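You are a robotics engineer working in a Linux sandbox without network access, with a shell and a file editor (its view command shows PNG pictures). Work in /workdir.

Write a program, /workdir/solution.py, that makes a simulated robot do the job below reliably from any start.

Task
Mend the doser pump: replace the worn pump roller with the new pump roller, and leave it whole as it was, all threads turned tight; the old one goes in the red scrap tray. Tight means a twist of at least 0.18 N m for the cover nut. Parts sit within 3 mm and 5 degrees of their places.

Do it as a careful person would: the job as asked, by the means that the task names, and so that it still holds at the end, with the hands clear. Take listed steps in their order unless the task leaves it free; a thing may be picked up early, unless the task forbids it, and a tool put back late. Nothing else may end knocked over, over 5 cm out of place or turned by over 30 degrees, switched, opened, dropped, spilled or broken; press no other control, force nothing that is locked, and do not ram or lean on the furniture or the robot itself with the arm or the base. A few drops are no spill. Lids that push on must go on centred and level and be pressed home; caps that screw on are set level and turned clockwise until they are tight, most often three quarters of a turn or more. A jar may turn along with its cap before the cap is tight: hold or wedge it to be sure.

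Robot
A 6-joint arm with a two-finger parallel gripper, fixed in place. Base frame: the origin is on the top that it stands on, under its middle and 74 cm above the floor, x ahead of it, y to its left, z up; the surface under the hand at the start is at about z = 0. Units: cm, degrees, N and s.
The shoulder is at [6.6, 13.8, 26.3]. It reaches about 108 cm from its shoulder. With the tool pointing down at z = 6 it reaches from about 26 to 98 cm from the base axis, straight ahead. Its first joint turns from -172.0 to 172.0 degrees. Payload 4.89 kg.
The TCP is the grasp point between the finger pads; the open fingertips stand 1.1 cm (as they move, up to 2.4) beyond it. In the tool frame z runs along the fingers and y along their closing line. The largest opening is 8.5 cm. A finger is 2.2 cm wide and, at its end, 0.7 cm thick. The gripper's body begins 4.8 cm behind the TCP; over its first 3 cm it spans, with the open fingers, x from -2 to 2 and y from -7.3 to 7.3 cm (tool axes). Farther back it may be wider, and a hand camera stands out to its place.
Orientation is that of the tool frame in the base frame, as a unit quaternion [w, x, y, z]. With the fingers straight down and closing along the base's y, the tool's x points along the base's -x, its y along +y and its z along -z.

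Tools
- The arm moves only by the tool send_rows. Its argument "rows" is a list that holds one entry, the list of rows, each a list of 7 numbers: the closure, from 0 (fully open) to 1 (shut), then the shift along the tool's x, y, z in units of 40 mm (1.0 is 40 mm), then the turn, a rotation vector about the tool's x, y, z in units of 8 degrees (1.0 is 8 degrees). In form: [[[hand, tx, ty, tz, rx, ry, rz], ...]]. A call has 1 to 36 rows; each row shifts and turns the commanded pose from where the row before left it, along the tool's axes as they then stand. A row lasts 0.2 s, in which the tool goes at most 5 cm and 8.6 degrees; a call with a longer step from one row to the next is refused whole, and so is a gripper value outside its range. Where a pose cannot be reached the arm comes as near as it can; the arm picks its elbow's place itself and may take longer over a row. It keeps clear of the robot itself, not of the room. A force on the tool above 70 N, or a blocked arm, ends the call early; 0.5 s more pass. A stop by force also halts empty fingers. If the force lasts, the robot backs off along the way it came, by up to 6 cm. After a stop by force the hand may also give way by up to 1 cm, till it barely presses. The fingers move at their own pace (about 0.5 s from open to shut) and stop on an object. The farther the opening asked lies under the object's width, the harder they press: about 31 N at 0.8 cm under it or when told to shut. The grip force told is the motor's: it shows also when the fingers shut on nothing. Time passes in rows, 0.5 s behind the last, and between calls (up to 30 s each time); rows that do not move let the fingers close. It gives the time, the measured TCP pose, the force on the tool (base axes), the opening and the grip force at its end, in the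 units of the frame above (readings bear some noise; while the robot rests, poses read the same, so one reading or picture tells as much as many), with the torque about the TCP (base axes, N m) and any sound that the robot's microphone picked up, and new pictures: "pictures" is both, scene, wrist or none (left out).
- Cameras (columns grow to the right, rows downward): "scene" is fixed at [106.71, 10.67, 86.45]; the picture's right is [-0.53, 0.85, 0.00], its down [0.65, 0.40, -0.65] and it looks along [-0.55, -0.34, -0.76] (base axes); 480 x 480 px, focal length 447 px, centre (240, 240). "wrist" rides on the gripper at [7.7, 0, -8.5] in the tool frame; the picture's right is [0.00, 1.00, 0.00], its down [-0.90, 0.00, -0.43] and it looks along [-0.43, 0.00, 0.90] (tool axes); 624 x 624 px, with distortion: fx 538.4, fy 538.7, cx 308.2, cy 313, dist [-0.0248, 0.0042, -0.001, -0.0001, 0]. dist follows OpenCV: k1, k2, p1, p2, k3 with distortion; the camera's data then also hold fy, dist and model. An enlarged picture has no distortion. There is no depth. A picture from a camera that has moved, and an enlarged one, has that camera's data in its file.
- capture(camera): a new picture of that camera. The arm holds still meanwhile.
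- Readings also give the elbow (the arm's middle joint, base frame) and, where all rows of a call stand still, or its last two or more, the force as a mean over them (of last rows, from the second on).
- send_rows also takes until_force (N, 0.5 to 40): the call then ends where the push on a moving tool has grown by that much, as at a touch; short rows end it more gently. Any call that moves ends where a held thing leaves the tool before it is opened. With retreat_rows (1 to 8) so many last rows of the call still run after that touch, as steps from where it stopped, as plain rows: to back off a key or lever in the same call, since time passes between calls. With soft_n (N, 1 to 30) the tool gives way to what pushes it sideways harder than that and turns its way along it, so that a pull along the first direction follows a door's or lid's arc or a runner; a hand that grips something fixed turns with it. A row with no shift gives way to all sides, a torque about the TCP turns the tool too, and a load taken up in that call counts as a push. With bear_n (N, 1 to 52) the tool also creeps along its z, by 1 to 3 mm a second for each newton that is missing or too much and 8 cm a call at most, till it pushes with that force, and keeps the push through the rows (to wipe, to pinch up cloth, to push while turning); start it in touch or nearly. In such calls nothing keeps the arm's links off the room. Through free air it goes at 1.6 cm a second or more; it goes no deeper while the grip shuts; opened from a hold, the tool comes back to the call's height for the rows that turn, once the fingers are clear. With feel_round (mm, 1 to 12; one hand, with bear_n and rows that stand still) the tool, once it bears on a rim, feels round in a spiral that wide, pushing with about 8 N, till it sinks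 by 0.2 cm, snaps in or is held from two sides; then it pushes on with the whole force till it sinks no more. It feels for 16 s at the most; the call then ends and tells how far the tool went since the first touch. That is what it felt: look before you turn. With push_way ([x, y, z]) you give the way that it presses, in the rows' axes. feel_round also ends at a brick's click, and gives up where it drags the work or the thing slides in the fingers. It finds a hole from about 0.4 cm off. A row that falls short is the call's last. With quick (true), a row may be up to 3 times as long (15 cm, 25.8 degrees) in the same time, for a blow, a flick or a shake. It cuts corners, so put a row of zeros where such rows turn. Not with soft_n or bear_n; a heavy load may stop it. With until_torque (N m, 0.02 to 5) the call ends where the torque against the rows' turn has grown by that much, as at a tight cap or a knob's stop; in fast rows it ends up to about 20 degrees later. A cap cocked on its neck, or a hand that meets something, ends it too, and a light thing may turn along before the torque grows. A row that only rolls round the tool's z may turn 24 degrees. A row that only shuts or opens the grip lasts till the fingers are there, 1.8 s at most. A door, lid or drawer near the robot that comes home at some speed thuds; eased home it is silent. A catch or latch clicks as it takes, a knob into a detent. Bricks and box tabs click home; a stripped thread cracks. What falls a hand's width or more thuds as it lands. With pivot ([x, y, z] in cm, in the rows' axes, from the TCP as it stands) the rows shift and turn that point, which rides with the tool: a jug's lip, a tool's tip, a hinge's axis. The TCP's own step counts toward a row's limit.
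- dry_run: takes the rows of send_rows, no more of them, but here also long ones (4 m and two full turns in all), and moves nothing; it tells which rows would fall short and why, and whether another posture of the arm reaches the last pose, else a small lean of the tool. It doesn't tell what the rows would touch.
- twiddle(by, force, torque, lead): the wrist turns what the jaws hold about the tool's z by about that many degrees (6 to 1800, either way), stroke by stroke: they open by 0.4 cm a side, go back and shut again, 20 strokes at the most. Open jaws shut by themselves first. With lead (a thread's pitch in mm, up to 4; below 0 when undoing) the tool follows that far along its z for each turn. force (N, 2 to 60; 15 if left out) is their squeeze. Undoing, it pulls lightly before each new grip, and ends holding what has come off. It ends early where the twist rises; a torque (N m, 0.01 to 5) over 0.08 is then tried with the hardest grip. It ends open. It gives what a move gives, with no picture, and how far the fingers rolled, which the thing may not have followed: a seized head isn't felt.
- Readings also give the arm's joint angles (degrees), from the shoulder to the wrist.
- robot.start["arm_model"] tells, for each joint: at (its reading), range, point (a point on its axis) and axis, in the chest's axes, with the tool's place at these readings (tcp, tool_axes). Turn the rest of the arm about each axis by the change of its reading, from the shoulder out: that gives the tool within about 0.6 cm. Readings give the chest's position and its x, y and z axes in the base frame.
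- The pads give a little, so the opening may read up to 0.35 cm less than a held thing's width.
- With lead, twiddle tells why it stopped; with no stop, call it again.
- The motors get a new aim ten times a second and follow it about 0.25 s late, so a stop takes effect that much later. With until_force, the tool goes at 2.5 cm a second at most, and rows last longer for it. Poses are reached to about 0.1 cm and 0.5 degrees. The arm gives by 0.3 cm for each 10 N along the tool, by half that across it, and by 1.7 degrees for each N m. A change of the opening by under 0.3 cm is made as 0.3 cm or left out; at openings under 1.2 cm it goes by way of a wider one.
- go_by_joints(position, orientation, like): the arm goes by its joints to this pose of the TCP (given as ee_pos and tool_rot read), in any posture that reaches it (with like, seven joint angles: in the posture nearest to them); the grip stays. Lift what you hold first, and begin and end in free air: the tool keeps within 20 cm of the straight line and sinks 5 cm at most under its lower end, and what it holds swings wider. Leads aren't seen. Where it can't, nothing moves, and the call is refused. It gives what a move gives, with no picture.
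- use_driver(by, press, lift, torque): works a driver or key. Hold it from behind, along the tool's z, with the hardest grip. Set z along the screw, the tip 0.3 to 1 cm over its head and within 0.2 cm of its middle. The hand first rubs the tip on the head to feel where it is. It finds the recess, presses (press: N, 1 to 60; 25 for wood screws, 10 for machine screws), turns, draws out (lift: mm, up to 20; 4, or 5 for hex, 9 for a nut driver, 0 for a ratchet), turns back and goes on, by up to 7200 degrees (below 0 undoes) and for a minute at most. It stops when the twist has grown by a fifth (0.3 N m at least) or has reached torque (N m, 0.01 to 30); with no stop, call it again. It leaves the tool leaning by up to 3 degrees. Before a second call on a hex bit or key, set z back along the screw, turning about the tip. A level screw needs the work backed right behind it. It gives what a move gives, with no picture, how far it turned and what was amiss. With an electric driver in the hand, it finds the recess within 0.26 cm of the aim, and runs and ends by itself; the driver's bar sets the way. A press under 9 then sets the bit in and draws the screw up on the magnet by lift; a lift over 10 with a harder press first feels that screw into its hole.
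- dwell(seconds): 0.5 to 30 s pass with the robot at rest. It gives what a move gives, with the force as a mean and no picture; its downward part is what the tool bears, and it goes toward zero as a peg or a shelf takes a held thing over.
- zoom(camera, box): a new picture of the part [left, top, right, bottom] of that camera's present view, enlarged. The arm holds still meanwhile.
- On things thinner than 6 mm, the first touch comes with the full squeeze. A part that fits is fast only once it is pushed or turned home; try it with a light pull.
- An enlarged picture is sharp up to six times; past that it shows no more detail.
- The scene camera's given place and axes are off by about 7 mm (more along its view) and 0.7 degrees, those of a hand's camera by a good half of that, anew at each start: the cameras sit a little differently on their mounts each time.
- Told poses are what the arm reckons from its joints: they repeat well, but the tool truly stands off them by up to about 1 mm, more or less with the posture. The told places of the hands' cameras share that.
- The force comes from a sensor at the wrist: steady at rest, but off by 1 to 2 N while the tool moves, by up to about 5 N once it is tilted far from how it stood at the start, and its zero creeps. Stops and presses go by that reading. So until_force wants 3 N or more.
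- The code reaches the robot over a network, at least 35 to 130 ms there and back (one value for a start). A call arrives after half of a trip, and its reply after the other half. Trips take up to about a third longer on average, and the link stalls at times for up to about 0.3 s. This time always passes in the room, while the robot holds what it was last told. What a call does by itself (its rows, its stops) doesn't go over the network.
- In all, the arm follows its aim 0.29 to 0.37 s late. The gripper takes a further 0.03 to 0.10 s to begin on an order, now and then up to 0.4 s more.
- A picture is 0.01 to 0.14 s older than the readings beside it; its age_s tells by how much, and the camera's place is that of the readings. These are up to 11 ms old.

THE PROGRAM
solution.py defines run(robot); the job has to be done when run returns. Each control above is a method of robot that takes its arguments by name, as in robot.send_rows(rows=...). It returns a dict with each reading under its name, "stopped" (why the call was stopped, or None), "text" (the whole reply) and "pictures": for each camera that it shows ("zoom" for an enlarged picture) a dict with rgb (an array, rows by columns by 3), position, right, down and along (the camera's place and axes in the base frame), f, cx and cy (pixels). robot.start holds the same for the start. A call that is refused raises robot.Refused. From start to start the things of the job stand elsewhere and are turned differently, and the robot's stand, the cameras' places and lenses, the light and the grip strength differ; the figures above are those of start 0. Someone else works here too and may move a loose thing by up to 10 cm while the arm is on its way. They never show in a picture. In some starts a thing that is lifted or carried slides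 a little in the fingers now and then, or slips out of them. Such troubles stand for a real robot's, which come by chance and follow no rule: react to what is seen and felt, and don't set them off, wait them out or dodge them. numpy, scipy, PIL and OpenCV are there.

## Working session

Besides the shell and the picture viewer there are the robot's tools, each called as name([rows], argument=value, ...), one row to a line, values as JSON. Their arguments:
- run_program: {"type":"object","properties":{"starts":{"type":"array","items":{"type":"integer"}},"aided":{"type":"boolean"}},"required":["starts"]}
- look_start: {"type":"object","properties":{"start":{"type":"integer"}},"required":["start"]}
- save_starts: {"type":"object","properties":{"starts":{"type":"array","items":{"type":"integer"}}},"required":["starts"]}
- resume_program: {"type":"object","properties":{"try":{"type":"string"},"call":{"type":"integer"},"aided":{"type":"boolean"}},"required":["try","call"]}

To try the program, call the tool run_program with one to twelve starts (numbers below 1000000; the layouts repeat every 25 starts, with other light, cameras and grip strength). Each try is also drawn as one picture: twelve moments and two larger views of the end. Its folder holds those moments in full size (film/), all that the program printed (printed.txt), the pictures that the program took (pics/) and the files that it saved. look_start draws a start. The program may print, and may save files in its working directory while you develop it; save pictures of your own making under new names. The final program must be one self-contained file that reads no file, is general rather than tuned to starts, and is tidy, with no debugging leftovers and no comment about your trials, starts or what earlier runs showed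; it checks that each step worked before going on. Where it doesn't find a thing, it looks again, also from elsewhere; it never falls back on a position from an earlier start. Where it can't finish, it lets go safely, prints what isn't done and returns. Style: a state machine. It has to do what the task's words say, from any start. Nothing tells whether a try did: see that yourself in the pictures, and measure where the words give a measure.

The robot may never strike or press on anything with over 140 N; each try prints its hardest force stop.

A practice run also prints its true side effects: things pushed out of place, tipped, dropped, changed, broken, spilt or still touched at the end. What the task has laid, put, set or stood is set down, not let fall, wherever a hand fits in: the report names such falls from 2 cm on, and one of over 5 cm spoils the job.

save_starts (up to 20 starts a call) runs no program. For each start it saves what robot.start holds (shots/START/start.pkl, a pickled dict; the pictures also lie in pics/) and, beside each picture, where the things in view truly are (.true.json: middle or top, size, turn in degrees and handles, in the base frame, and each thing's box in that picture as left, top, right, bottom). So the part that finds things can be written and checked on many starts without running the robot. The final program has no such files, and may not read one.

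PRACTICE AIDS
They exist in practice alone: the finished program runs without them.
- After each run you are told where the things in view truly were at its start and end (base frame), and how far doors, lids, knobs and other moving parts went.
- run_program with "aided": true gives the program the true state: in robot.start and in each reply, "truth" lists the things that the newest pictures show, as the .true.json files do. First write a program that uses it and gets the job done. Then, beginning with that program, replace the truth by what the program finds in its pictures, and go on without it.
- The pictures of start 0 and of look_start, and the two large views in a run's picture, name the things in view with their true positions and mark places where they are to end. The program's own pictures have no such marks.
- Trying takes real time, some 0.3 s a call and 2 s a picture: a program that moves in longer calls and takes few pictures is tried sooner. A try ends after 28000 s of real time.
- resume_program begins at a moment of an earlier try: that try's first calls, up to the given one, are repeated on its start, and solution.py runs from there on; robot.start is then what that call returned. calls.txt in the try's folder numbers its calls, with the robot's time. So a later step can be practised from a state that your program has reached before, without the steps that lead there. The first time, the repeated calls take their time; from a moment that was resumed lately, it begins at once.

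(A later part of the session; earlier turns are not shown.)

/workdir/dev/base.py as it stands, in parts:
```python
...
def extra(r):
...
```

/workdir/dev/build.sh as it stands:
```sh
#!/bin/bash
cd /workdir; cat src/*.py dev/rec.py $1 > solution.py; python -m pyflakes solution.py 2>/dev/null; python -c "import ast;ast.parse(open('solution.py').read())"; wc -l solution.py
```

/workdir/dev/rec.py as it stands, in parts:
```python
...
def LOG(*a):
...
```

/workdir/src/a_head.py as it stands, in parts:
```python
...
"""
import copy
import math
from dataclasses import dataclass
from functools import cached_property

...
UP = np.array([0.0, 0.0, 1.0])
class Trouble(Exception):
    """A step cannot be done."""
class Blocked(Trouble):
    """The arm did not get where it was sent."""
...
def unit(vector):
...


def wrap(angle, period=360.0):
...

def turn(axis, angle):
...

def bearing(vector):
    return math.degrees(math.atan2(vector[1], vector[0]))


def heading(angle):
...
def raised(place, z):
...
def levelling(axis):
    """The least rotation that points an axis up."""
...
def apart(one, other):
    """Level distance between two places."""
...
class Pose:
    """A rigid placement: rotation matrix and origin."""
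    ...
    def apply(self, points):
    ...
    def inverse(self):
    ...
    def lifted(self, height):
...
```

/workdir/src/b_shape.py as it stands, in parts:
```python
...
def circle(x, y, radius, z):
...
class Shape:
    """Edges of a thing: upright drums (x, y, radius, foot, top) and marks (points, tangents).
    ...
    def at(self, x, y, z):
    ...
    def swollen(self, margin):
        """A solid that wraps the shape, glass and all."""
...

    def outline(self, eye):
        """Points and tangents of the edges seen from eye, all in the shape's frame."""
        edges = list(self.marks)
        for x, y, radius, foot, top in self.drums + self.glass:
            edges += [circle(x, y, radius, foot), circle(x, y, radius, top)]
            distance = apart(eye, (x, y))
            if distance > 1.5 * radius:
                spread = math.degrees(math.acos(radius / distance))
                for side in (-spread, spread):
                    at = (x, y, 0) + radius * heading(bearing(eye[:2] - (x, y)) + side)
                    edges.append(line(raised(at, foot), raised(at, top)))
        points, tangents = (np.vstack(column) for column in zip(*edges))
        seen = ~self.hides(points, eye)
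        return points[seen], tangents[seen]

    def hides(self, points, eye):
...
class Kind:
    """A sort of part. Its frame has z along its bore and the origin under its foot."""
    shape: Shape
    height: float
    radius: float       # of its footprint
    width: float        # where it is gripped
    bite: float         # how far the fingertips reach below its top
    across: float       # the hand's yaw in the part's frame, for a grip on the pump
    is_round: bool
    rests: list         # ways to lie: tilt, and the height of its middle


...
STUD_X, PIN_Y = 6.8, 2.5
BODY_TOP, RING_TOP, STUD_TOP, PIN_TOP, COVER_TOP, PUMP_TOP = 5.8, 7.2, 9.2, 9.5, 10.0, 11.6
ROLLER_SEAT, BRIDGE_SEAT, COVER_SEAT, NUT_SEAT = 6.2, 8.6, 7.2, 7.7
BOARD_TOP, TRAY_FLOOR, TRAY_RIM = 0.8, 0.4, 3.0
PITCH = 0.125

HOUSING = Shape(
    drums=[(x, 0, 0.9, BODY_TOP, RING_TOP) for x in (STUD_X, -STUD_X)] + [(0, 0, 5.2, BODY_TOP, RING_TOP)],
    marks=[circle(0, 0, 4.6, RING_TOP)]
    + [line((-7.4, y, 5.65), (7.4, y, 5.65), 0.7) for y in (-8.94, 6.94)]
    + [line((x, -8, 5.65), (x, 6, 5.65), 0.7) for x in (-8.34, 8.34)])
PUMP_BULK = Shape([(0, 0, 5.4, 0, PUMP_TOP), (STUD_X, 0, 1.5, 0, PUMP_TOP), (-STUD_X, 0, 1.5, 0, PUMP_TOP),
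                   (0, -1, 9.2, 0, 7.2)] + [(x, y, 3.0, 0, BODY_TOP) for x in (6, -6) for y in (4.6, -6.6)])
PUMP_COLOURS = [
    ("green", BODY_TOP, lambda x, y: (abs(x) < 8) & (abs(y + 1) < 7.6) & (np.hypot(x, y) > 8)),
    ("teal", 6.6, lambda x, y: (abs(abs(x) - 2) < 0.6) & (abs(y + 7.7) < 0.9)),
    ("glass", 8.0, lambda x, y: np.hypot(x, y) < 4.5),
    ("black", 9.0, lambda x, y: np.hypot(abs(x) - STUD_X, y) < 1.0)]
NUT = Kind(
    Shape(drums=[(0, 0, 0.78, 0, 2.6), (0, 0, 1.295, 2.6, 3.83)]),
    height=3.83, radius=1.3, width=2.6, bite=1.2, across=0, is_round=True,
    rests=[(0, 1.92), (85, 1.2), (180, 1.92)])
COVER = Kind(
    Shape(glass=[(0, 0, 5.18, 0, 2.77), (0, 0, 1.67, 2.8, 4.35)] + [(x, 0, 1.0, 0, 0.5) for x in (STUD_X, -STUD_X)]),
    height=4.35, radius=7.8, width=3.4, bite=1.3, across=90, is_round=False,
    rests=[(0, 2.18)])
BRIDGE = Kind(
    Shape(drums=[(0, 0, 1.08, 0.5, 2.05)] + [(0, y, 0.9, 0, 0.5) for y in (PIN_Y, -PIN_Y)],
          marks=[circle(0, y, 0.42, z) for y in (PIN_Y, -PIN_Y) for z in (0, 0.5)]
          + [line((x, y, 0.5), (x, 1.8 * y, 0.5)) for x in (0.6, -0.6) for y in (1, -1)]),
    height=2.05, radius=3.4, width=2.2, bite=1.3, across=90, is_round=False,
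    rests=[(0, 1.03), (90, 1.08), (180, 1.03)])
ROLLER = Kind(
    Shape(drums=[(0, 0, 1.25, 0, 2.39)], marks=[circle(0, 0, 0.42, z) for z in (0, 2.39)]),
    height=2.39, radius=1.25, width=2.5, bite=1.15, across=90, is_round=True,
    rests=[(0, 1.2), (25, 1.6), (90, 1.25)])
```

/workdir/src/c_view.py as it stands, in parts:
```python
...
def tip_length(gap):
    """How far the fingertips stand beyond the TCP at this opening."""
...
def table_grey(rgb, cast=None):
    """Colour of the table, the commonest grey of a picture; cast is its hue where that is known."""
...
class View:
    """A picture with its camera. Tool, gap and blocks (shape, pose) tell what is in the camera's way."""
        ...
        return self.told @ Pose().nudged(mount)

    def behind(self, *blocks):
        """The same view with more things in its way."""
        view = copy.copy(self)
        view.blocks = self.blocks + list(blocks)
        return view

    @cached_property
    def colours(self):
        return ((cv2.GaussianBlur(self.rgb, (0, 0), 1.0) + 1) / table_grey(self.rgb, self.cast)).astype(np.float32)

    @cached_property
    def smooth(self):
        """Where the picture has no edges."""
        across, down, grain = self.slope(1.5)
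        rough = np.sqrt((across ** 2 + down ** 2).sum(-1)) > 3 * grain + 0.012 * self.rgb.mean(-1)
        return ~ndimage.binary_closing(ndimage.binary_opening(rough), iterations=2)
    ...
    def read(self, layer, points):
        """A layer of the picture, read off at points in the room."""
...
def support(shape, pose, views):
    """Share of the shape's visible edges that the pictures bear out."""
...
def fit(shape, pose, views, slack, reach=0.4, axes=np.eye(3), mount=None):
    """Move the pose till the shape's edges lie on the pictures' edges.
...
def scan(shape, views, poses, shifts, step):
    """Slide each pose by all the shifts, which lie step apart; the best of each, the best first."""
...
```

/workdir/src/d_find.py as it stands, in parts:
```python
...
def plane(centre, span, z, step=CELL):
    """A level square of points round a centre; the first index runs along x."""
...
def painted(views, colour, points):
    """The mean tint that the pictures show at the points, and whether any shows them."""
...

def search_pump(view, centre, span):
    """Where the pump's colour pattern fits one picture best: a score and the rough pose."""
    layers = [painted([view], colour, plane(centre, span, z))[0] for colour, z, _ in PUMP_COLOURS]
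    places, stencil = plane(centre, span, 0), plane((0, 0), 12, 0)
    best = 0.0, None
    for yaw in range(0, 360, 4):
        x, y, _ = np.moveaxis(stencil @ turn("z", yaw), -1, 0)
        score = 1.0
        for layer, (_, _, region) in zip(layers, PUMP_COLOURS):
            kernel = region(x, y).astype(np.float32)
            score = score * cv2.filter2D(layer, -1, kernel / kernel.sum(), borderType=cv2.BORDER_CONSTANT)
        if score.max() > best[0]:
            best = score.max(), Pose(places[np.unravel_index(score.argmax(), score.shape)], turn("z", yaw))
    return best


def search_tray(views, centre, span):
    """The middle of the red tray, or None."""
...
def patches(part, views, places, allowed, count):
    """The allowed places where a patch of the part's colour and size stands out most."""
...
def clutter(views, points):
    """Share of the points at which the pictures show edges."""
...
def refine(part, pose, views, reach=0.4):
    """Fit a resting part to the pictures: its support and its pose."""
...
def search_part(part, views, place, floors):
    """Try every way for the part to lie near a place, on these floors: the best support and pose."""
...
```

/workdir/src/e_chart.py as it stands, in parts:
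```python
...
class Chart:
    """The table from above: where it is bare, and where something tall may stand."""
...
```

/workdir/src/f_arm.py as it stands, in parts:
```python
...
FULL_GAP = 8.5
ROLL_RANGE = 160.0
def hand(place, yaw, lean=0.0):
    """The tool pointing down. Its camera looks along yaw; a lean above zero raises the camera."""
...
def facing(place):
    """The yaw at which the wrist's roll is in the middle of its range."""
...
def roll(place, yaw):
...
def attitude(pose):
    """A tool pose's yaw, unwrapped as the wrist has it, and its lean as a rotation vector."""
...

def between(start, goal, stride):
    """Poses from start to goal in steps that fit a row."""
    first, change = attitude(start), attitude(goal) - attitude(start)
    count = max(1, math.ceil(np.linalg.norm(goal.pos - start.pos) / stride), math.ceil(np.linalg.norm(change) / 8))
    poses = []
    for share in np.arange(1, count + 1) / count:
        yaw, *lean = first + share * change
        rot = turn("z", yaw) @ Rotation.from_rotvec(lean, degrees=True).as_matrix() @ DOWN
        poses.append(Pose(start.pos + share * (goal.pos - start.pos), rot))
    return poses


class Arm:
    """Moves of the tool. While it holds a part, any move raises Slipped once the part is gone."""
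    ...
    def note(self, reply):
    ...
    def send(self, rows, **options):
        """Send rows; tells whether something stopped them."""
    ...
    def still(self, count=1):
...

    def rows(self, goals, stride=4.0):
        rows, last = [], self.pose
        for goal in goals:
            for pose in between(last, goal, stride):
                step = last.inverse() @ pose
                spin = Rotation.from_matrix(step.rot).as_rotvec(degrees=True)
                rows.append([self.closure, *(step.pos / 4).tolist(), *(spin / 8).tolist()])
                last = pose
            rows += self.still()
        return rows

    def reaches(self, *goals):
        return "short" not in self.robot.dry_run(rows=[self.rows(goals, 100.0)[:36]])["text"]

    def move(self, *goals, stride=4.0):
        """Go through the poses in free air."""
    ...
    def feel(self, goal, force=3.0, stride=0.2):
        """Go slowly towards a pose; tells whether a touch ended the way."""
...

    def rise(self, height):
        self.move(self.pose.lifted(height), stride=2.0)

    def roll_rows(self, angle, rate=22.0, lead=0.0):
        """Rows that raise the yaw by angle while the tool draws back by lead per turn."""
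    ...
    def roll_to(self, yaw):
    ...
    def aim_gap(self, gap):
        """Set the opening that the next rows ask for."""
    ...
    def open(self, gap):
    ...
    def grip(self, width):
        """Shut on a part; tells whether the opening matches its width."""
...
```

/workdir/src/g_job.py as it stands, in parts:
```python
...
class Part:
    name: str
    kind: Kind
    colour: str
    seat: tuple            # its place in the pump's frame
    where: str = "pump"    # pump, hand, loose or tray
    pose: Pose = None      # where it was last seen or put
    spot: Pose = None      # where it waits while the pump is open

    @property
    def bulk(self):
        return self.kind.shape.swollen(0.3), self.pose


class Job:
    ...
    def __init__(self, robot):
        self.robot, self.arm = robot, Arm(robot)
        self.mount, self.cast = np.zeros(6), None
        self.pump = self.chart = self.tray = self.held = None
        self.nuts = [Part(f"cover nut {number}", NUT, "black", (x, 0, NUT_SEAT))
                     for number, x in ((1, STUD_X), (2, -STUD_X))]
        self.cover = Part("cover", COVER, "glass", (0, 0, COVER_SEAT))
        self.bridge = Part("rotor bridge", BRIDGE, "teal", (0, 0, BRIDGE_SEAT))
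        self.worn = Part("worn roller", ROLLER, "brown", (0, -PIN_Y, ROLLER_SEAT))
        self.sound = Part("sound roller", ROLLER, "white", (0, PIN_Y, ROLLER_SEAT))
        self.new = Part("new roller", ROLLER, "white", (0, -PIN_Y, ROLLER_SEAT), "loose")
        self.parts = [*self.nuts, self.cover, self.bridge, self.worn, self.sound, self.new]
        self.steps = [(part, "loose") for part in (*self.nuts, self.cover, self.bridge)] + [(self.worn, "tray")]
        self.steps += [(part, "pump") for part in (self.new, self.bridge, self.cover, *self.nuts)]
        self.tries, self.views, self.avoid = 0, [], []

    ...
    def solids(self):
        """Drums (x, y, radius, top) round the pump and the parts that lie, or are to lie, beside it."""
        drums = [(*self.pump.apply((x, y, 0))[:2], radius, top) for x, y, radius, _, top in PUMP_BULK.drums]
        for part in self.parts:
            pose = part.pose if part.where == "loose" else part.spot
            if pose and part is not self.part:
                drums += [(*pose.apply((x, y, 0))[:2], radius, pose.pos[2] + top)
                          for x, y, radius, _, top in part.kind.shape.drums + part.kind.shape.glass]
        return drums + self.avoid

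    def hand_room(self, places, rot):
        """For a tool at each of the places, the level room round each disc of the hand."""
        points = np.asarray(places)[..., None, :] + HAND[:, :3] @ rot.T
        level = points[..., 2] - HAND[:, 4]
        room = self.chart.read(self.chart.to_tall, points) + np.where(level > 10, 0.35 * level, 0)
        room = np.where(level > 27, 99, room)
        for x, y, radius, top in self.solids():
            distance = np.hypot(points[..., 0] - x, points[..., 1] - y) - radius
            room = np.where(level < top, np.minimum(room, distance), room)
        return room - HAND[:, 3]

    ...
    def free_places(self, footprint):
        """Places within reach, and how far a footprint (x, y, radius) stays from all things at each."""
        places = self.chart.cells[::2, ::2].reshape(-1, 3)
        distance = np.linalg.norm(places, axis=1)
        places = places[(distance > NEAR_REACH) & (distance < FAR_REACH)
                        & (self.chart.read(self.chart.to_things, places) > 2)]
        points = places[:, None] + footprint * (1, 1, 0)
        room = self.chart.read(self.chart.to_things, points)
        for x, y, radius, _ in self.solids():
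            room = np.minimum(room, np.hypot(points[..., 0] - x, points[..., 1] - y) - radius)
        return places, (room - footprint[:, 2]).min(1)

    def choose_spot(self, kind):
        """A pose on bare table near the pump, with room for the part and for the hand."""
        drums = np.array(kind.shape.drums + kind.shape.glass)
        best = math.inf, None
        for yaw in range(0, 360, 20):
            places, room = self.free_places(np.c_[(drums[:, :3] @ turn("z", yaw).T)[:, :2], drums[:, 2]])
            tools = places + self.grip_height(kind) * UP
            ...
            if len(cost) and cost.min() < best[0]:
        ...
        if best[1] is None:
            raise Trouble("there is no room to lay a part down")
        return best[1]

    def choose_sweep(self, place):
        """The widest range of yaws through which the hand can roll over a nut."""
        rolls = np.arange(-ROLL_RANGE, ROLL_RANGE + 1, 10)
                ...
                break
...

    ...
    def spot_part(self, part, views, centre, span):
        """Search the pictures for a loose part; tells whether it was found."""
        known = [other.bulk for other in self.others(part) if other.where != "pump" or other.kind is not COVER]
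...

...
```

View /workdir/runs/011_start0/film.png

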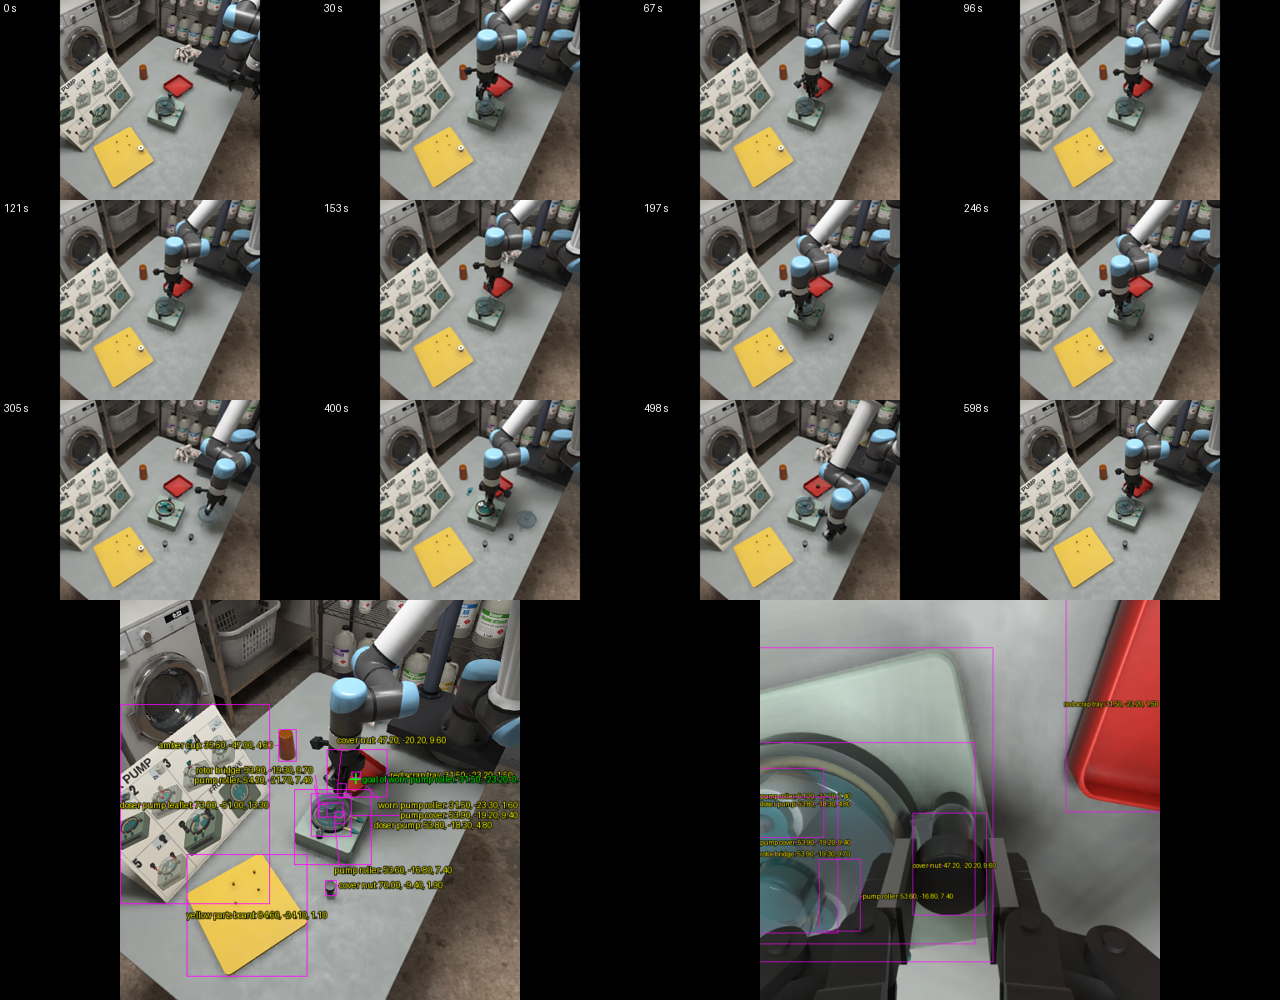

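```bash
cd /workdir && cp -r src dev/src_v1 && python - <<'EOF'
import re
def sub(f,a,b,n=1):
    s=open(f).read(); assert s.count(a)>=1,(f,a); open(f,'w').write(s.replace(a,b) if n==0 else s.replace(a,b,n))
# ---- head
sub('src/a_head.py','''def bearing(vector):
    return math.degrees(math.atan2(vector[1], vector[0]))
''','''def bearing(vector):
    return math.degrees(math.atan2(vector[1], vector[0]))
''')
sub('src/a_head.py','''    @property
    def axis(self):''','''    def levelled(self):
        return Pose(self.pos, levelling(self.axis) @ self.rot)

    @property
    def axis(self):''')
# ---- shape
sub('src/b_shape.py','''    def outline(self, eye):''','''    def lowest(self, pose):
        """Height of the lowest point of the shape at a pose."""
        sag = math.sin(math.radians(pose.tilt))
        return min(pose.apply((x, y, z))[2] - radius * sag
                   for x, y, radius, *ends in self.drums + self.glass for z in ends)

    def outline(self, eye):''')
sub('src/b_shape.py','''    bite: float         # how far the fingertips reach below its top
''','''    bite: float         # how far the fingertips reach below its top
    waist: float        # where along its bore it is gripped when it lies
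''')
sub('src/b_shape.py','PITCH = 0.125','PITCH, THREAD = 0.1, 0.6')
sub('src/b_shape.py','bite=1.2, across=0,','bite=1.2, waist=3.1, across=0,')
sub('src/b_shape.py','(85, 1.2)','(79, 1.14)')
sub('src/b_shape.py','width=3.4, bite=1.3,','width=3.4, bite=1.3, waist=3.6,')
sub('src/b_shape.py','width=2.2, bite=1.3,','width=2.2, bite=1.3, waist=1.75,')
sub('src/b_shape.py','bite=1.15,','bite=1.15, waist=1.5,')
# ---- view
sub('src/c_view.py','''    @cached_property
    def colours(self):''','''    def from_hand(self):
        """The same view in the tool's frame, in which a held part stands still."""
        view = copy.copy(self)
        view.camera, view.tool = self.tool.inverse() @ self.camera, Pose()
        return view

    @cached_property
    def colours(self):''')
# ---- find
sub('src/d_find.py','''def search_pump(view, centre, span):''','''def search_pump(view, centre, span, pattern=PUMP_COLOURS):''')
sub('src/d_find.py','for colour, z, _ in PUMP_COLOURS]','for colour, z, _ in pattern]')
sub('src/d_find.py','zip(layers, PUMP_COLOURS)','zip(layers, pattern)')
# ---- arm
sub('src/f_arm.py','''def between(start, goal, stride):''','''def between(start, goal, stride, swing):''')
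sub('src/f_arm.py','np.linalg.norm(change) / 8))','np.linalg.norm(change) / swing))')
sub('src/f_arm.py','''    def rows(self, goals, stride=4.0):''','''    def rows(self, goals, stride=4.0, swing=8.0):''')
sub('src/f_arm.py','between(last, goal, stride):','between(last, goal, stride, swing):')
sub('src/f_arm.py','self.rows(goals, 100.0)[:36]','self.rows(goals, 30.0, 30.0)[:36]')
sub('src/f_arm.py','''    def rise(self, height):''','''    def feel_round(self):
        """Bear down and circle till the held part finds its hole."""
        self.send(self.still(3), bear_n=10, feel_round=4)

    def twist(self, torque):
        """Turn what is between the fingers clockwise; tells whether the twist rose to the torque."""
        self.aim_gap(self.gap)
        reply = self.robot.twiddle(by=180, force=30, lead=10 * PITCH, torque=torque)
        self.note(reply)
        LOG("twiddle", reply["text"].replace("\\n", " | ")[-330:])
        return "rose to the torque" in reply["text"]

    def rise(self, height):''')
s=open('src/f_arm.py').read().rstrip('\n')+'\n\n\n'; open('src/f_arm.py','w').write(s)
EOF
git init -q 2>/dev/null; rm -f src/g_job.py
cat > src/g_bench.py <<'EOF'
# ---------------------------------------------------------------- what stands where

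NEAR_REACH, FAR_REACH = 31.0, 86.0
LEAN_LOW, LEAN_HIGH = -36.0, 56.0    # the hand's leans that bring a lying part upright
STANDING = 35.0                      # tilt up to which a part is taken from its top
SEEN = 0.5                           # support at which a thing counts as seen

# Level discs that wrap the hand: place in the tool's frame, radius, and how far it hangs below that.
HAND = np.array([(0, 2.4, 1.2, 1.4, 1.2), (0, -2.4, 1.2, 1.4, 1.2),
                 (0, 4.3, -3.5, 2.4, 1.8), (0, -4.3, -3.5, 2.4, 1.8),
                 (0, 0, -9, 4.5, 3.5), (8.3, 0, -8.5, 3.2, 2.4), (0, 0, -17, 6, 4), (0, 0, -24, 14, 11)])
CAMERA_DISC = 5


@dataclass(eq=False)
class Part:
    name: str
    kind: Kind
    colour: str
    seat: tuple            # its place in the pump's frame
    where: str = "pump"    # pump, hand, loose or tray
    pose: Pose = None      # where it was last seen or put
    spot: Pose = None      # where it waits while the pump is open
    flip: float = 0.0      # 180 if the hand took it off the pump from the other side
    tries: int = 0

    @property
    def bulk(self):
        return self.kind.shape.swollen(0.3), self.pose

    def grip_yaws(self, pose):
        """The two yaws that put the fingers across it; the first is the one it was taken off with."""
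        return pose.yaw + self.kind.across + self.flip + np.array([0, 180])


def grip_height(kind):
    return kind.height - kind.bite + tip_length(kind.width)


def grip_pose(part, yaw, lean=0.0):
    """The tool round a part: along its bore if it stands, else with the fingertips just off the ground."""
    kind, pose = part.kind, part.pose
    if pose.tilt < STANDING:
        return Pose(pose.apply((0, 0, grip_height(kind))), levelling(pose.axis).T @ hand(UP, yaw).rot)
    tool = hand(pose.apply((0, 0, kind.waist)), yaw, lean)
    spare = tool.pos[2] - kind.shape.lowest(pose) - 0.3 - 1.1 * abs(math.sin(math.radians(lean)))
    return tool @ Pose((0, 0, spare / math.cos(math.radians(lean)) - tip_length(kind.width)))


class Bench:
    """What is known of the pump, its parts and the table round them."""

    def __init__(self):
        self.nuts = [Part(f"cover nut {number}", NUT, "black", (x, 0, NUT_SEAT))
                     for number, x in ((1, STUD_X), (2, -STUD_X))]
        self.cover = Part("cover", COVER, "glass", (0, 0, COVER_SEAT))
        self.bridge = Part("rotor bridge", BRIDGE, "teal", (0, 0, BRIDGE_SEAT))
        self.worn = Part("worn roller", ROLLER, "brown", (0, -PIN_Y, ROLLER_SEAT))
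        self.sound = Part("sound roller", ROLLER, "white", (0, PIN_Y, ROLLER_SEAT))
        self.new = Part("new roller", ROLLER, "white", self.worn.seat, "loose")
        self.parts = [*self.nuts, self.cover, self.bridge, self.worn, self.sound, self.new]
        self.pump = self.chart = self.tray = self.in_work = None
        self.shunned = []

    # ---- the pump

    def seat_of(self, part):
        return self.pump @ Pose(part.seat)

    def on_pump(self, places):
        local = self.pump.inverse().apply(places)
        return (abs(local[..., 0]) < 8.4) & (abs(local[..., 1] + 1) < 8)

    def pump_shape(self):
        return sum((part.kind.shape.at(*part.seat) for part in self.parts if part.where == "pump"), HOUSING)

    def set_pump(self, pose):
        self.pump = pose
        for part in self.parts:
            if part.where == "pump":
                part.pose = self.seat_of(part)

    def sight_pump(self, views, guess=None):
        """Correct the pump's pose by close pictures; tells whether the pump is there."""
        shape = self.pump_shape()
        pose = fit(shape, guess or self.pump, views, (0.3, 0.3, 0, 0, 0, 1.5), reach=0.25)
        LOG("pump", (pose.pos - self.pump.pos)[:2], wrap(pose.yaw - self.pump.yaw), support(shape, pose, views))
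        if support(shape, pose, views) < 0.45:
            return False
        self.set_pump(pose)
        return True

    def spot_pump(self, views):
        """Search the pictures for the pump, whole or open; tells whether it was found."""
        _, rough = max((search_pump(view, self.pump.pos, 26, PUMP_COLOURS[:2]) for view in views),
                       key=lambda entry: entry[0])
        if rough is None:
            return False
        turns = [rough @ Pose(rot=turn("z", angle)) for angle in np.arange(-15, 15.1, 1.5)]
        guesses = scan(self.pump_shape(), views, turns, plane((0, 0), 2.5, 0, 0.2).reshape(-1, 3), 0.2)
        return self.sight_pump(views, guesses[0])

    # ---- loose parts

    def hindrances(self, part):
        """The other parts, as far as they hide what is behind them."""
        return [other.bulk for other in self.parts if other is not part and other.pose
                and other.where != "hand" and not (other is self.cover and other.where == "pump")]

    def sight_part(self, part, views, reach=0.4):
        """Fit a loose part where it is believed to be: its support and its pose."""
        blocks = self.hindrances(part) + ([] if self.on_pump(part.pose.pos) else [(PUMP_BULK, self.pump)])
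        return refine(part, part.pose, [view.behind(*blocks) for view in views], reach)

    def spot_part(self, part, views, centre, span):
        """Search the pictures for a loose part; tells whether it was found."""
        views = [view.behind(*self.hindrances(part)) for view in views]
        levels = [((0, TRAY_FLOOR, BOARD_TOP), False)]
        found = []
        if part.pose:
            levels += [((BODY_TOP + 0.2,), True)] + [((COVER_TOP,), True)] * (self.cover.where == "pump")
            found += [refine(part, self.seat_of(part).lifted(lift), views) for lift in (0, THREAD)]
        for floors, on_pump in levels:
            places = plane(centre, span, np.mean(floors) + 0.7 * part.kind.height)
            allowed = (self.on_pump(places) == on_pump) & (self.chart.read(self.chart.to_tall, places) > 0)
            seeing = views if on_pump else [view.behind((PUMP_BULK, self.pump)) for view in views]
            found += [search_part(part, seeing, place, floors) for place in patches(part, seeing, places, allowed, 5)]
        score, pose = max(found, key=lambda entry: entry[0], default=(0, None))
        LOG("spotted", part.name, score, pose and (pose.pos, pose.tilt), sorted([entry[0] for entry in found])[::-1][:4])
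        if score < SEEN:
            return False
        same_way_up = part.kind is ROLLER and pose.axis[2] < 0
        part.pose = pose @ Pose((0, 0, ROLLER.height), turn("y", 180)) if same_way_up else pose
        return True

    # ---- room

    def solids(self):
        """Drums (x, y, radius, top) round the pump and the parts that lie, or are to lie, beside it."""
        drums = [(*self.pump.apply((x, y, 0))[:2], radius, top) for x, y, radius, _, top in PUMP_BULK.drums]
        for part in self.parts:
            pose = part.pose if part.where == "loose" else part.spot
            if pose and part is not self.in_work:
                drums += [(*pose.apply((x, y, top))[:2], radius, pose.pos[2] + top)
                          for x, y, radius, _, top in part.kind.shape.drums + part.kind.shape.glass]
        return drums + self.shunned

    def hand_room(self, places, rot):
        """For a tool at each of the places, the level room round each disc of the hand."""
        points = np.asarray(places)[..., None, :] + HAND[:, :3] @ rot.T
        level = points[..., 2] - HAND[:, 4]
        room = self.chart.read(self.chart.to_tall, points) + np.where(level > 10, 0.35 * level, 0)
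        room = np.where(level < TRAY_RIM + 0.5, self.chart.read(self.chart.to_things, points), room)
        room = np.where(level > 27, 99, room)
        for x, y, radius, top in self.solids():
            distance = np.hypot(points[..., 0] - x, points[..., 1] - y) - radius
            room = np.where(level < top, np.minimum(room, distance), room)
        return room - HAND[:, 3]

    def crowding(self, places, rot, first=0):
        return (np.maximum(2.5 - self.hand_room(places, rot)[..., first:], 0) ** 2).sum(-1)

    def free_places(self, footprint):
        """Places within reach, and how far a footprint (x, y, radius) stays from all things at each."""
        places = self.chart.cells[::2, ::2].reshape(-1, 3)
        distance = np.linalg.norm(places, axis=1)
        places = places[(distance > NEAR_REACH) & (distance < FAR_REACH)
                        & (self.chart.read(self.chart.to_things, places) > 2)]
        points = places[:, None] + footprint * (1, 1, 0)
        room = self.chart.read(self.chart.to_things, points)
        for x, y, radius, _ in self.solids():
            room = np.minimum(room, np.hypot(points[..., 0] - x, points[..., 1] - y) - radius)
        return places, (room - footprint[:, 2]).min(1)

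    def choose_spot(self, kind):
        """A pose on bare table near the pump, with room for the part and for the hand."""
        drums = np.array(kind.shape.drums + kind.shape.glass)
        best = math.inf, None
        for yaw in range(0, 360, 20):
            places, room = self.free_places(np.c_[(drums[:, :3] @ turn("z", yaw).T)[:, :2], drums[:, 2]])
            cost = (np.linalg.norm(places - self.pump.pos, axis=1) / 8 + 0.5 * np.maximum(6 - room, 0) ** 2
                    + self.crowding(places + grip_height(kind) * UP, hand(UP, yaw + kind.across).rot)
                    + np.where(room < 0.5, math.inf, 0))
            if len(cost) and cost.min() < best[0]:
                best = cost.min(), Pose(places[cost.argmin()], turn("z", yaw))
        if best[1] is None:
            raise Trouble("there is no room to lay a part down")
        return best[1]

    def leaning_sites(self, near):
        """Places on bare table, each with a yaw at which the hand can lean both ways; the best first."""
        places, room = self.free_places(np.array([(0, 0, 3.0)]))
        sites = []
        for yaw in range(0, 360, 15):
            cost = np.linalg.norm(places - near, axis=1) / 15 + 0.5 * np.maximum(6 - room, 0) ** 2
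            cost += sum(self.crowding(places + 2.7 * UP, hand(UP, yaw, lean).rot) for lean in (LEAN_LOW, LEAN_HIGH))
            cost += 0.3 * np.maximum(np.linalg.norm(places + 20 * heading(yaw), axis=1) - 80, 0)
            fitting = (index for index in np.argsort(cost) if abs(roll(places[index], yaw)) < 90)
            sites += [(cost[index], places[index], yaw) for index in itertools.islice(fitting, 0, 40, 10)]
        sites.sort(key=lambda site: site[0])
        LOG("sites", sites[:2])
        return [site[1:] for site in sites]

    def choose_sweep(self, place):
        """The widest range of yaws through which the hand can roll over a nut."""
        rolls = np.arange(-ROLL_RANGE, ROLL_RANGE + 1, 10)
        rooms = [self.hand_room(place, hand(place, facing(place) + angle).rot)[CAMERA_DISC] for angle in rolls]
        for steps in (30, 25, 20, 15):
            least = np.lib.stride_tricks.sliding_window_view(rooms, steps + 1).min(1)
            if least.max() > 1.5:
                break
        return facing(place) + rolls[[least.argmax(), least.argmax() + steps]]


EOF
sed -i 's/^import copy$/import copy\nimport itertools/' src/a_head.py
cat > src/h_job.py <<'EOF'
# ---------------------------------------------------------------- the job

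SURVEY_Z, TRAVEL_Z, ABOVE_ALL = 45.0, 21.0, 34.0
LOOKING_GAP = 6.5
SNUG, TIGHT = 0.12, 0.32  # twist that ends the running down, and the final twist
TRIES = 12                # setbacks that are put up with for each part


class Job:
    """The state machine: each state is a method that returns the next state.

    The steps name a part and where it is to go: loose (aside), tray or pump."""

    def __init__(self, robot):
        self.robot, self.arm, self.bench = robot, Arm(robot), Bench()
        self.mount, self.cast = np.zeros(6), None
        self.held, self.views = None, []
        bench = self.bench
        self.steps = [(part, "loose") for part in (*bench.nuts, bench.cover, bench.bridge)] + [(bench.worn, "tray")]
        self.steps += [(part, "pump") for part in (bench.new, bench.bridge, bench.cover, *bench.nuts)]

    @property
    def part(self):
        return self.steps[0][0]

    @property
    def goal(self):
        return self.steps[0][1]

    def run(self):
        state = self.survey
        while state:
            try:
                LOG("--", getattr(state, "__name__", "?"))
                state = state()
            except Slipped:
                state = self.slipped
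            except Blocked as trouble:
                state = partial(self.blocked, trouble)
            except (Trouble, self.robot.Refused) as trouble:
                state = self.give_up(trouble)

    def retry(self, state, reason):
        LOG("retry", self.part.name, reason)
        self.part.tries += 1
        if self.part.tries > TRIES:
            raise Trouble(f"the {self.part.name} {reason}")
        return state

    # ---- looking

    def look(self):
        picture = self.robot.capture(camera="wrist")["pictures"]["wrist"]
        return View(picture, self.arm.pose, self.arm.gap, self.mount, self.cast)

    def past_held(self, view, margin):
        """The view without what the held part hides."""
        if not self.arm.held_width:
            return view
        return view.behind((Shape(self.part.kind.shape.drums).swollen(margin), view.tool @ self.held))

    def look_round(self, place, z, count, spread=0.0):
        """Pictures from over a place, the hand rolled evenly round and set off to either side in turn."""
        side, distance = heading(bearing(place) + 90), apart(place, (0, 0))
        place = raised(heading(bearing(place)) * np.clip(distance, NEAR_REACH, FAR_REACH - max(0, z - 25)), z)
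        rolls = (np.arange(count) - (count - 1) / 2) * min(360 / count, 150)
        views = []
        for angle in rolls if roll(self.arm.pose.pos, self.arm.yaw) < 0 else rolls[::-1]:
            over = place + side * spread * (-1) ** len(views)
            if views and not spread:
                self.arm.roll_to(facing(over) + angle)
            else:
                self.travel(hand(over, facing(over) + angle))
            views.append(self.past_held(self.look(), 0.5))
        return views

    def hover(self, tool):
        """Come down to a pose with the held part and find how it sits in the fingers; returns the last view."""
        views, kind = [], self.part.kind
        for pose in (tool.lifted(4), tool):
            self.travel(pose)
            views.append(self.look())
        close = [view.from_hand() for view in views]
        slides = np.array([(x, 0, z) for x in np.arange(-1, 1.1, 0.2) for z in np.arange(-0.4, 1.1, 0.2)])
        waist = Pose((0, 0, kind.waist))
        tipped = [Pose((self.held @ waist).pos, turn("y", angle) @ self.held.rot) @ waist.inverse()
                  for angle in range(-30, 31, 6)]
        poses = [fit(kind.shape, guess, close, (0.3, 0.05, 0.2, 0.5, 4, 0 if kind.is_round else 2), 0.2)
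                 for guess in [self.held] + scan(kind.shape, close, tipped, slides, 0.2)[:2]]
        scores = [support(kind.shape, pose, close) for pose in poses]
        best = int(np.argmax(np.array(scores) + (0.1, 0, 0)))
        LOG("held", scores, poses[best].pos - self.held.pos, Rotation.from_matrix(poses[best].rot @ self.held.rot.T).as_rotvec(degrees=True))
        if scores[best] > 0.35:
            self.held = poses[best]
        return self.past_held(views[-1], 0.1)

    def hunt(self, part):
        """Look for a missing part: where it was last seen, then all over the table."""
        lookouts = [(part.pose.pos, 30.0)] if part.pose else []
        lookouts += [(self.bench.pump.pos + distance * heading(angle), SURVEY_Z)
                     for distance, angle in ((0, 0), (22, 0), (22, 100), (22, -100))]
        self.arm.aim_gap(FULL_GAP)
        if not any(self.bench.spot_part(part, self.look_round(place, z, 5), place, z) for place, z in lookouts):
            raise Trouble(f"the {part.name} was not found")

    # ---- moving

    def travel(self, goal):
        """Up, across and down to a pose."""
        start, chart = self.arm.pose, self.bench.chart
        height = max(start.pos[2], goal.pos[2])
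        if apart(start.pos, goal.pos) > 1.5 or abs(attitude(goal) - attitude(start)).max() > 12:
            clear = not chart or chart.read(chart.to_tall, np.linspace(start.pos, goal.pos, 30)).min() > -1
            height = max(height, TRAVEL_Z if clear else ABOVE_ALL)
        self.arm.move(Pose(raised(start.pos, height), start.rot), Pose(raised(goal.pos, height), goal.rot), goal)

    def best_yaw(self, place, yaws, extra=lambda yaw: 0):
        """The yaw that leaves the hand most room at a place, and is near the present one."""
        def cost(yaw):
            turning = abs(roll(place, yaw) - roll(self.arm.pose.pos, self.arm.yaw))
            return self.bench.crowding(place, hand(place, yaw).rot, first=2) + extra(yaw) + turning / 400
        return min((yaw for yaw in yaws if abs(roll(place, yaw)) < ROLL_RANGE), key=cost)

    def across_yaw(self, pose, loyalty=0.0):
        """A yaw across the part at a pose. Loyalty is the cost of turning it end for end."""
        yaws = self.part.grip_yaws(pose)
        return self.best_yaw(pose.pos + grip_height(self.part.kind) * UP, yaws, lambda yaw: loyalty * (yaw != yaws[0]))

    def placing(self, pose, yaw):
        """The tool's pose, near this yaw, that stands the held part at a pose; round parts may spin."""
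        rot = hand(pose.pos, yaw).rot
        rot = levelling(rot @ self.held.axis) @ rot
        if not self.part.kind.is_round:
            rot = turn("z", wrap(pose.yaw - bearing(rot @ self.held.rot[:, 0]), 180)) @ rot
        return Pose(pose.pos - rot @ self.held.pos, rot)

    def lowering(self, place, yaw, lean=0.0):
        """The tool's pose at which the held part, however it hangs, touches the ground at a place."""
        tool, kind = hand((0, 0, 0), yaw, lean), self.part.kind
        pose = tool @ self.held
        return Pose(place - raised(pose.apply((0, 0, kind.waist)), kind.shape.lowest(pose)), tool.rot)

    def take(self, tool):
        """Feel down to a pose round the part and shut the fingers; tells whether they hold it."""
        part = self.part
        if self.arm.feel(tool, 5.0, 0.3) or not self.arm.grip(part.kind.width):
            LOG("missed", self.arm.stopped, self.arm.gap)
            self.arm.open(part.kind.width + 1.2)
            self.arm.rise(4)
            return False
        LOG("took", self.arm.gap, self.arm.pose.pos - tool.pos, self.arm.force)
        held = self.arm.pose.inverse() @ part.pose
        self.held = Pose(held.pos - held.apply((0, 0, part.kind.waist)) * (0, 1, 0), held.rot)
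        return True

    def touch_down(self, tool):
        """Lower the held part till it bears, with the tool at about this pose; tells whether it does."""
        self.arm.move(tool.lifted(min(4, self.arm.pose.pos[2] - tool.pos[2])))
        early = self.arm.feel(tool.lifted(1.0), 5.0, 0.5)
        touched = early or self.arm.feel(tool.lifted(-1.0), 3.0, 0.15)
        LOG("touch down", early, touched, self.arm.pose.pos - tool.pos, self.arm.force)
        if early or not touched:
            self.arm.rise(5)
        return touched and not early

    def release(self, where):
        """Open the fingers round the part, which settles into its nearest way of resting."""
        part, kind, pose = self.part, self.part.kind, self.arm.pose @ self.held
        rest = min((tilt for tilt, _ in kind.rests if not 0 < tilt < STANDING), key=lambda tilt: abs(tilt - pose.tilt))
        hinge = unit(np.cross(UP, pose.axis))
        rot = Rotation.from_rotvec((rest - pose.tilt) * hinge, degrees=True).as_matrix() @ pose.rot
        settled = Pose(pose.apply((0, 0, kind.waist)), rot) @ Pose((0, 0, -kind.waist))
        part.where, part.pose = where, settled.lifted(kind.shape.lowest(pose) - kind.shape.lowest(settled))
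        self.arm.open(kind.width + 1.2)

    def regrip_nut(self, place, yaw):
        """Let the nut go, roll back to a yaw and grip it again."""
        self.arm.open(NUT.width + 1.0)
        self.arm.roll_to(yaw)
        self.arm.move(hand(place, yaw))
        if not self.arm.grip(NUT.width):
            raise Blocked("a cover nut could not be gripped")

    def pulls_free(self):
        """Pull lightly at the gripped nut; tells whether it followed."""
        start = self.arm.pose
        held_back = self.arm.feel(start.lifted(0.4), 4.0, 0.1)
        LOG("pull", held_back, self.arm.pose.pos[2] - start.pos[2], self.arm.force)
        return not held_back

    # ---- states: getting the lie of the land

    def survey(self):
        """Find the pump, from the scene camera's hint or else by looking about."""
        self.arm.move(Pose(raised(self.arm.pose.pos, SURVEY_Z), self.arm.pose.rot))
        scene = View(self.robot.capture(camera="scene")["pictures"]["scene"])
        score, rough = search_pump(scene, (55, 0), 65)
        lookouts = ([rough.pos] if score > 0.02 else []) + [55 * heading(angle) for angle in (0, -45, 45)]
        if not any(self.calibrate(lookout) for lookout in lookouts):
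            raise Trouble("the pump was not found")
        return self.plan

    def calibrate(self, lookout):
        """Fit the pump and the hand camera's mounting together, and chart the table; tells whether it worked."""
        views = self.look_round(lookout, SURVEY_Z, 6, spread=9)
        self.cast = np.median([unit(table_grey(view.rgb)) for view in views], axis=0)
        for view in views:
            view.cast = self.cast
        score, pose = max((search_pump(view, lookout, 45) for view in views[::2]), key=lambda entry: entry[0])
        if score < 0.04:
            return False
        if apart(pose.pos, lookout) > 8:
            views = self.look_round(pose.pos, SURVEY_Z, 6, spread=9)
        close = self.look_round(pose.pos, TRAVEL_Z, 4, spread=3)
        shape, mount = self.bench.pump_shape(), self.mount
        heads = Shape([(x, 0, NUT.radius, NUT_SEAT + 2.6, NUT_SEAT + NUT.height) for x in (STUD_X, -STUD_X)])
        for model, pictures, reach in ((heads, views, 1.3), (heads, views + close, 0.6), (shape, views + close, 0.15)):
            pose, mount = fit(model, pose, pictures, (1, 1, 0, 0, 0, 5), reach, mount=mount)
        LOG("survey", score, pose.pos, pose.yaw, mount[:3], np.degrees(mount[3:]), support(shape, pose, close))
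        if support(shape, pose, close) < 0.4:
            return False
        self.mount, self.views, self.bench.chart = mount, views, Chart(views, pose)
        self.bench.set_pump(pose)
        return True

    def plan(self):
        """Note the tray and the new roller, and pick spots for the parts that come off."""
        bench = self.bench
        bench.tray = search_tray(self.views, bench.pump.pos, 55)
        if not bench.spot_part(bench.new, self.views, bench.pump.pos, 55):
            self.hunt(bench.new)
        for part in (bench.cover, bench.bridge, *bench.nuts[::-1]):
            part.spot = bench.choose_spot(part.kind)
            LOG("spot", part.name, part.spot.pos, part.spot.yaw)
        return self.next_step

    def next_step(self):
        """Take up the first open step from wherever its part is."""
        if not self.steps:
            return self.inspect
        part = self.bench.in_work = self.part
        LOG("STEP", part.name, self.goal)
        if part.where == "hand":
            return self.carry
        if part.where != "pump":
            return self.examine
        return self.tell_rollers if part is self.bench.worn else self.approach

    def step_done(self):
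        self.steps.pop(0)
        return self.next_step

    def tell_rollers(self):
        """See which of the two rollers is the worn, brown one."""
        bench = self.bench
        self.arm.aim_gap(LOOKING_GAP)
        views = self.look_round(bench.pump.pos, TRAVEL_Z, 2)
        if not bench.sight_pump(views):
            return self.retry(self.refind_pump, "was not in its place")
        face = circle(0, 0, 0.85, ROLLER.height)[0]
        worn, sound = (painted(views, "brown", part.pose.apply(face))[0].mean() for part in (bench.worn, bench.sound))
        LOG("brown", worn, sound)
        if abs(worn - sound) < 0.15:
            return self.retry(self.tell_rollers, "could not be told from the sound one")
        if sound > worn:
            bench.worn.seat, bench.new.seat, bench.sound.seat = bench.sound.seat, bench.sound.seat, bench.worn.seat
            bench.set_pump(bench.pump)
        return self.approach

    def examine(self):
        """Look at a loose part from two sides."""
        part = self.part
        self.arm.aim_gap(LOOKING_GAP)
        self.views = self.look_round(part.pose.pos, TRAVEL_Z + (4 if part.kind is COVER else 0), 2)
        score, pose = self.bench.sight_part(part, self.views)
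        LOG("examine", score, pose.pos - part.pose.pos, pose.tilt)
        if score > 0.7 or score > SEEN and np.linalg.norm(pose.pos - part.pose.pos) < 0.3:
            part.pose = pose
        elif not self.bench.spot_part(part, self.views, part.pose.pos, 13):
            return self.retry(self.search, "was not found")
        return self.approach

    # ---- states: taking a part

    def grip_yaw(self):
        part, kind, pose = self.part, self.part.kind, self.part.pose
        place = grip_pose(part, 0).pos
        if part.where == "pump" and kind is NUT:
            return self.bench.choose_sweep(place)[0]
        if STANDING < pose.tilt < 180 - STANDING:
            return self.best_yaw(place, bearing(pose.axis) + np.array([0, 180]),
                                 lambda yaw: heading(yaw) @ pose.axis)
        if part.where == "pump" or not kind.is_round:
            return self.across_yaw(pose, 0 if part.where == "pump" else 20)
        tips = np.array([(x, side * (kind.width / 2 + y), 0) for x in np.arange(-1.4, 1.5, 0.2)
                         for y in np.arange(0.5, 1.9, 0.2) for side in (1, -1)])
        ground = raised(pose.pos, kind.shape.lowest(pose) + 0.8)
        views = [view.behind((kind.shape.swollen(0.15), pose)) for view in self.views]
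        return self.best_yaw(place, np.arange(0, 360, 15),
                             lambda yaw: 100 * clutter(views, ground + tips @ turn("z", yaw).T))

    def approach(self):
        """Hover over the part and look once more."""
        part = self.part
        self.arm.aim_gap(LOOKING_GAP)
        self.travel(grip_pose(part, self.grip_yaw()).lifted(4))
        views = [self.look()]
        if part.where == "pump":
            if not self.bench.sight_pump(views):
                return self.retry(self.refind_pump, "was not in its place")
            return self.grasp
        score, pose = self.bench.sight_part(part, views, reach=0.25)
        LOG("approach", score, pose.pos - part.pose.pos, pose.tilt)
        if score < 0.4:
            return self.retry(self.examine, "was not where it had been seen")
        part.pose = pose
        return self.grasp

    def grasp(self):
        """Lower the fingers round the part and shut them."""
        part, kind, yaw = self.part, self.part.kind, self.arm.yaw
        if STANDING < part.pose.tilt < 180 - STANDING:
            yaw += wrap(bearing(part.pose.axis) - yaw, 180)
        elif not kind.is_round:
            yaw += wrap(part.pose.yaw + kind.across - yaw, 180)
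        tool = grip_pose(part, yaw)
        self.arm.aim_gap(kind.width + 1.2)
        self.arm.move(tool @ Pose((0, 0, -2.6)))
        if not self.take(tool):
            return self.retry(self.next_step, "could not be gripped")
        if part.where != "pump":
            return self.lift
        part.flip = 180 * (abs(wrap(part.pose.yaw + kind.across - yaw)) > 90)
        return self.unscrew if kind is NUT else self.lift

    def unscrew(self):
        """Turn the nut off in strokes, till a light pull lifts it."""
        arm, turned = self.arm, 0.0
        low, high = self.bench.choose_sweep(arm.pose.pos)
        while turned < 3600:
            stroke = high - arm.yaw
            arm.send(arm.roll_rows(stroke, lead=PITCH) + arm.still())
            turned += stroke
            place = raised(arm.pose.pos, NUT_SEAT + grip_height(NUT) + min(PITCH * turned / 360, THREAD))
            if turned > 1700 and self.pulls_free():
                LOG("off", turned, place - self.part.pose.pos)
                return self.lift
            self.regrip_nut(place, low)
        raise Trouble("a cover nut does not come off")

    def lift(self):
        """Draw the part straight up, clear of pins and pegs."""
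        self.part.where = "hand"
        if self.arm.feel(self.arm.pose.lifted(3.6), 40.0, 0.5):
            raise Trouble(f"the {self.part.name} is stuck")
        return self.carry

    def carry(self):
        """Choose what to do with the held part."""
        if self.goal == "tray":
            return self.scrap
        if self.held.tilt < 180 - STANDING:
            return self.stand_up
        return self.park if self.goal == "loose" else self.seat

    def stand_up(self):
        """Lay the part down, take it with the hand leaning one way, and put it down leaning the other way."""
        part, arm = self.part, self.arm
        for site, yaw in self.bench.leaning_sites(arm.pose.pos)[:30]:
            if arm.reaches(*(hand(site + 2.5 * UP, yaw, lean) for lean in (0, LEAN_LOW, LEAN_HIGH))):
                break
        else:
            raise Trouble(f"there is no room to stand the {part.name} up")
        self.travel(self.lowering(site, yaw).lifted(4))
        if not self.touch_down(self.lowering(site, yaw)):
            return self.shun(site, self.stand_up)
        self.release("loose")
        leans = np.array([LEAN_LOW, LEAN_HIGH]) * min(part.pose.tilt / (LEAN_HIGH - LEAN_LOW), 1)
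        first, last = leans[::-1] if heading(yaw) @ part.pose.axis > 0.5 else leans
        arm.move(grip_pose(part, yaw, first / 2).lifted(0.5), grip_pose(part, yaw, first).lifted(0.5))
        if self.take(grip_pose(part, yaw, first)):
            part.where = "hand"
            arm.move(*(self.lowering(site, yaw, lean).lifted(2) for lean in np.linspace(first, last, 4)))
            if not self.touch_down(self.lowering(site, yaw, last)):
                arm.move(hand(arm.pose.pos, yaw))
                return self.shun(site, self.carry)
            self.release("loose")
            arm.rise(5)
        arm.move(hand(arm.pose.pos + 2 * UP, yaw))
        return self.retry(self.examine, "could not be stood up")

    # ---- states: putting a part

    def shun(self, place, state):
        """Keep off a place where something was in the way."""
        self.bench.shunned.append((place[0], place[1], self.part.kind.radius, 5.0))
        return self.retry(state, "found no place to stand")

    def park(self):
        """Stand the part on its spot."""
        part = self.part
        spot = part.spot or self.bench.choose_spot(part.kind)
        place = spot.pos + grip_height(part.kind) * UP
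        yaw = self.best_yaw(place, np.arange(0, 360, 15)) if part.kind.is_round else self.across_yaw(spot)
        self.hover(self.placing(spot, yaw).lifted(5))
        part.spot = None
        if not self.touch_down(self.placing(spot, yaw)):
            return self.shun(spot.pos, self.park)
        self.release("loose")
        return self.check

    def scrap(self):
        """Find the tray again and set the worn roller down in it."""
        bench = self.bench
        lookouts = [(bench.tray, 25.0, 3)] if bench.tray is not None else []
        lookouts += [(bench.pump.pos + 20 * heading(angle), SURVEY_Z, 5) for angle in (0, 110, -110)]
        for place, z, count in lookouts:
            bench.tray = search_tray(self.look_round(place, z, count), place, z + 5)
            if bench.tray is not None:
                break
        else:
            raise Trouble("the scrap tray was not found")
        yaw = self.best_yaw(bench.tray + grip_height(ROLLER) * UP, np.arange(0, 360, 15))
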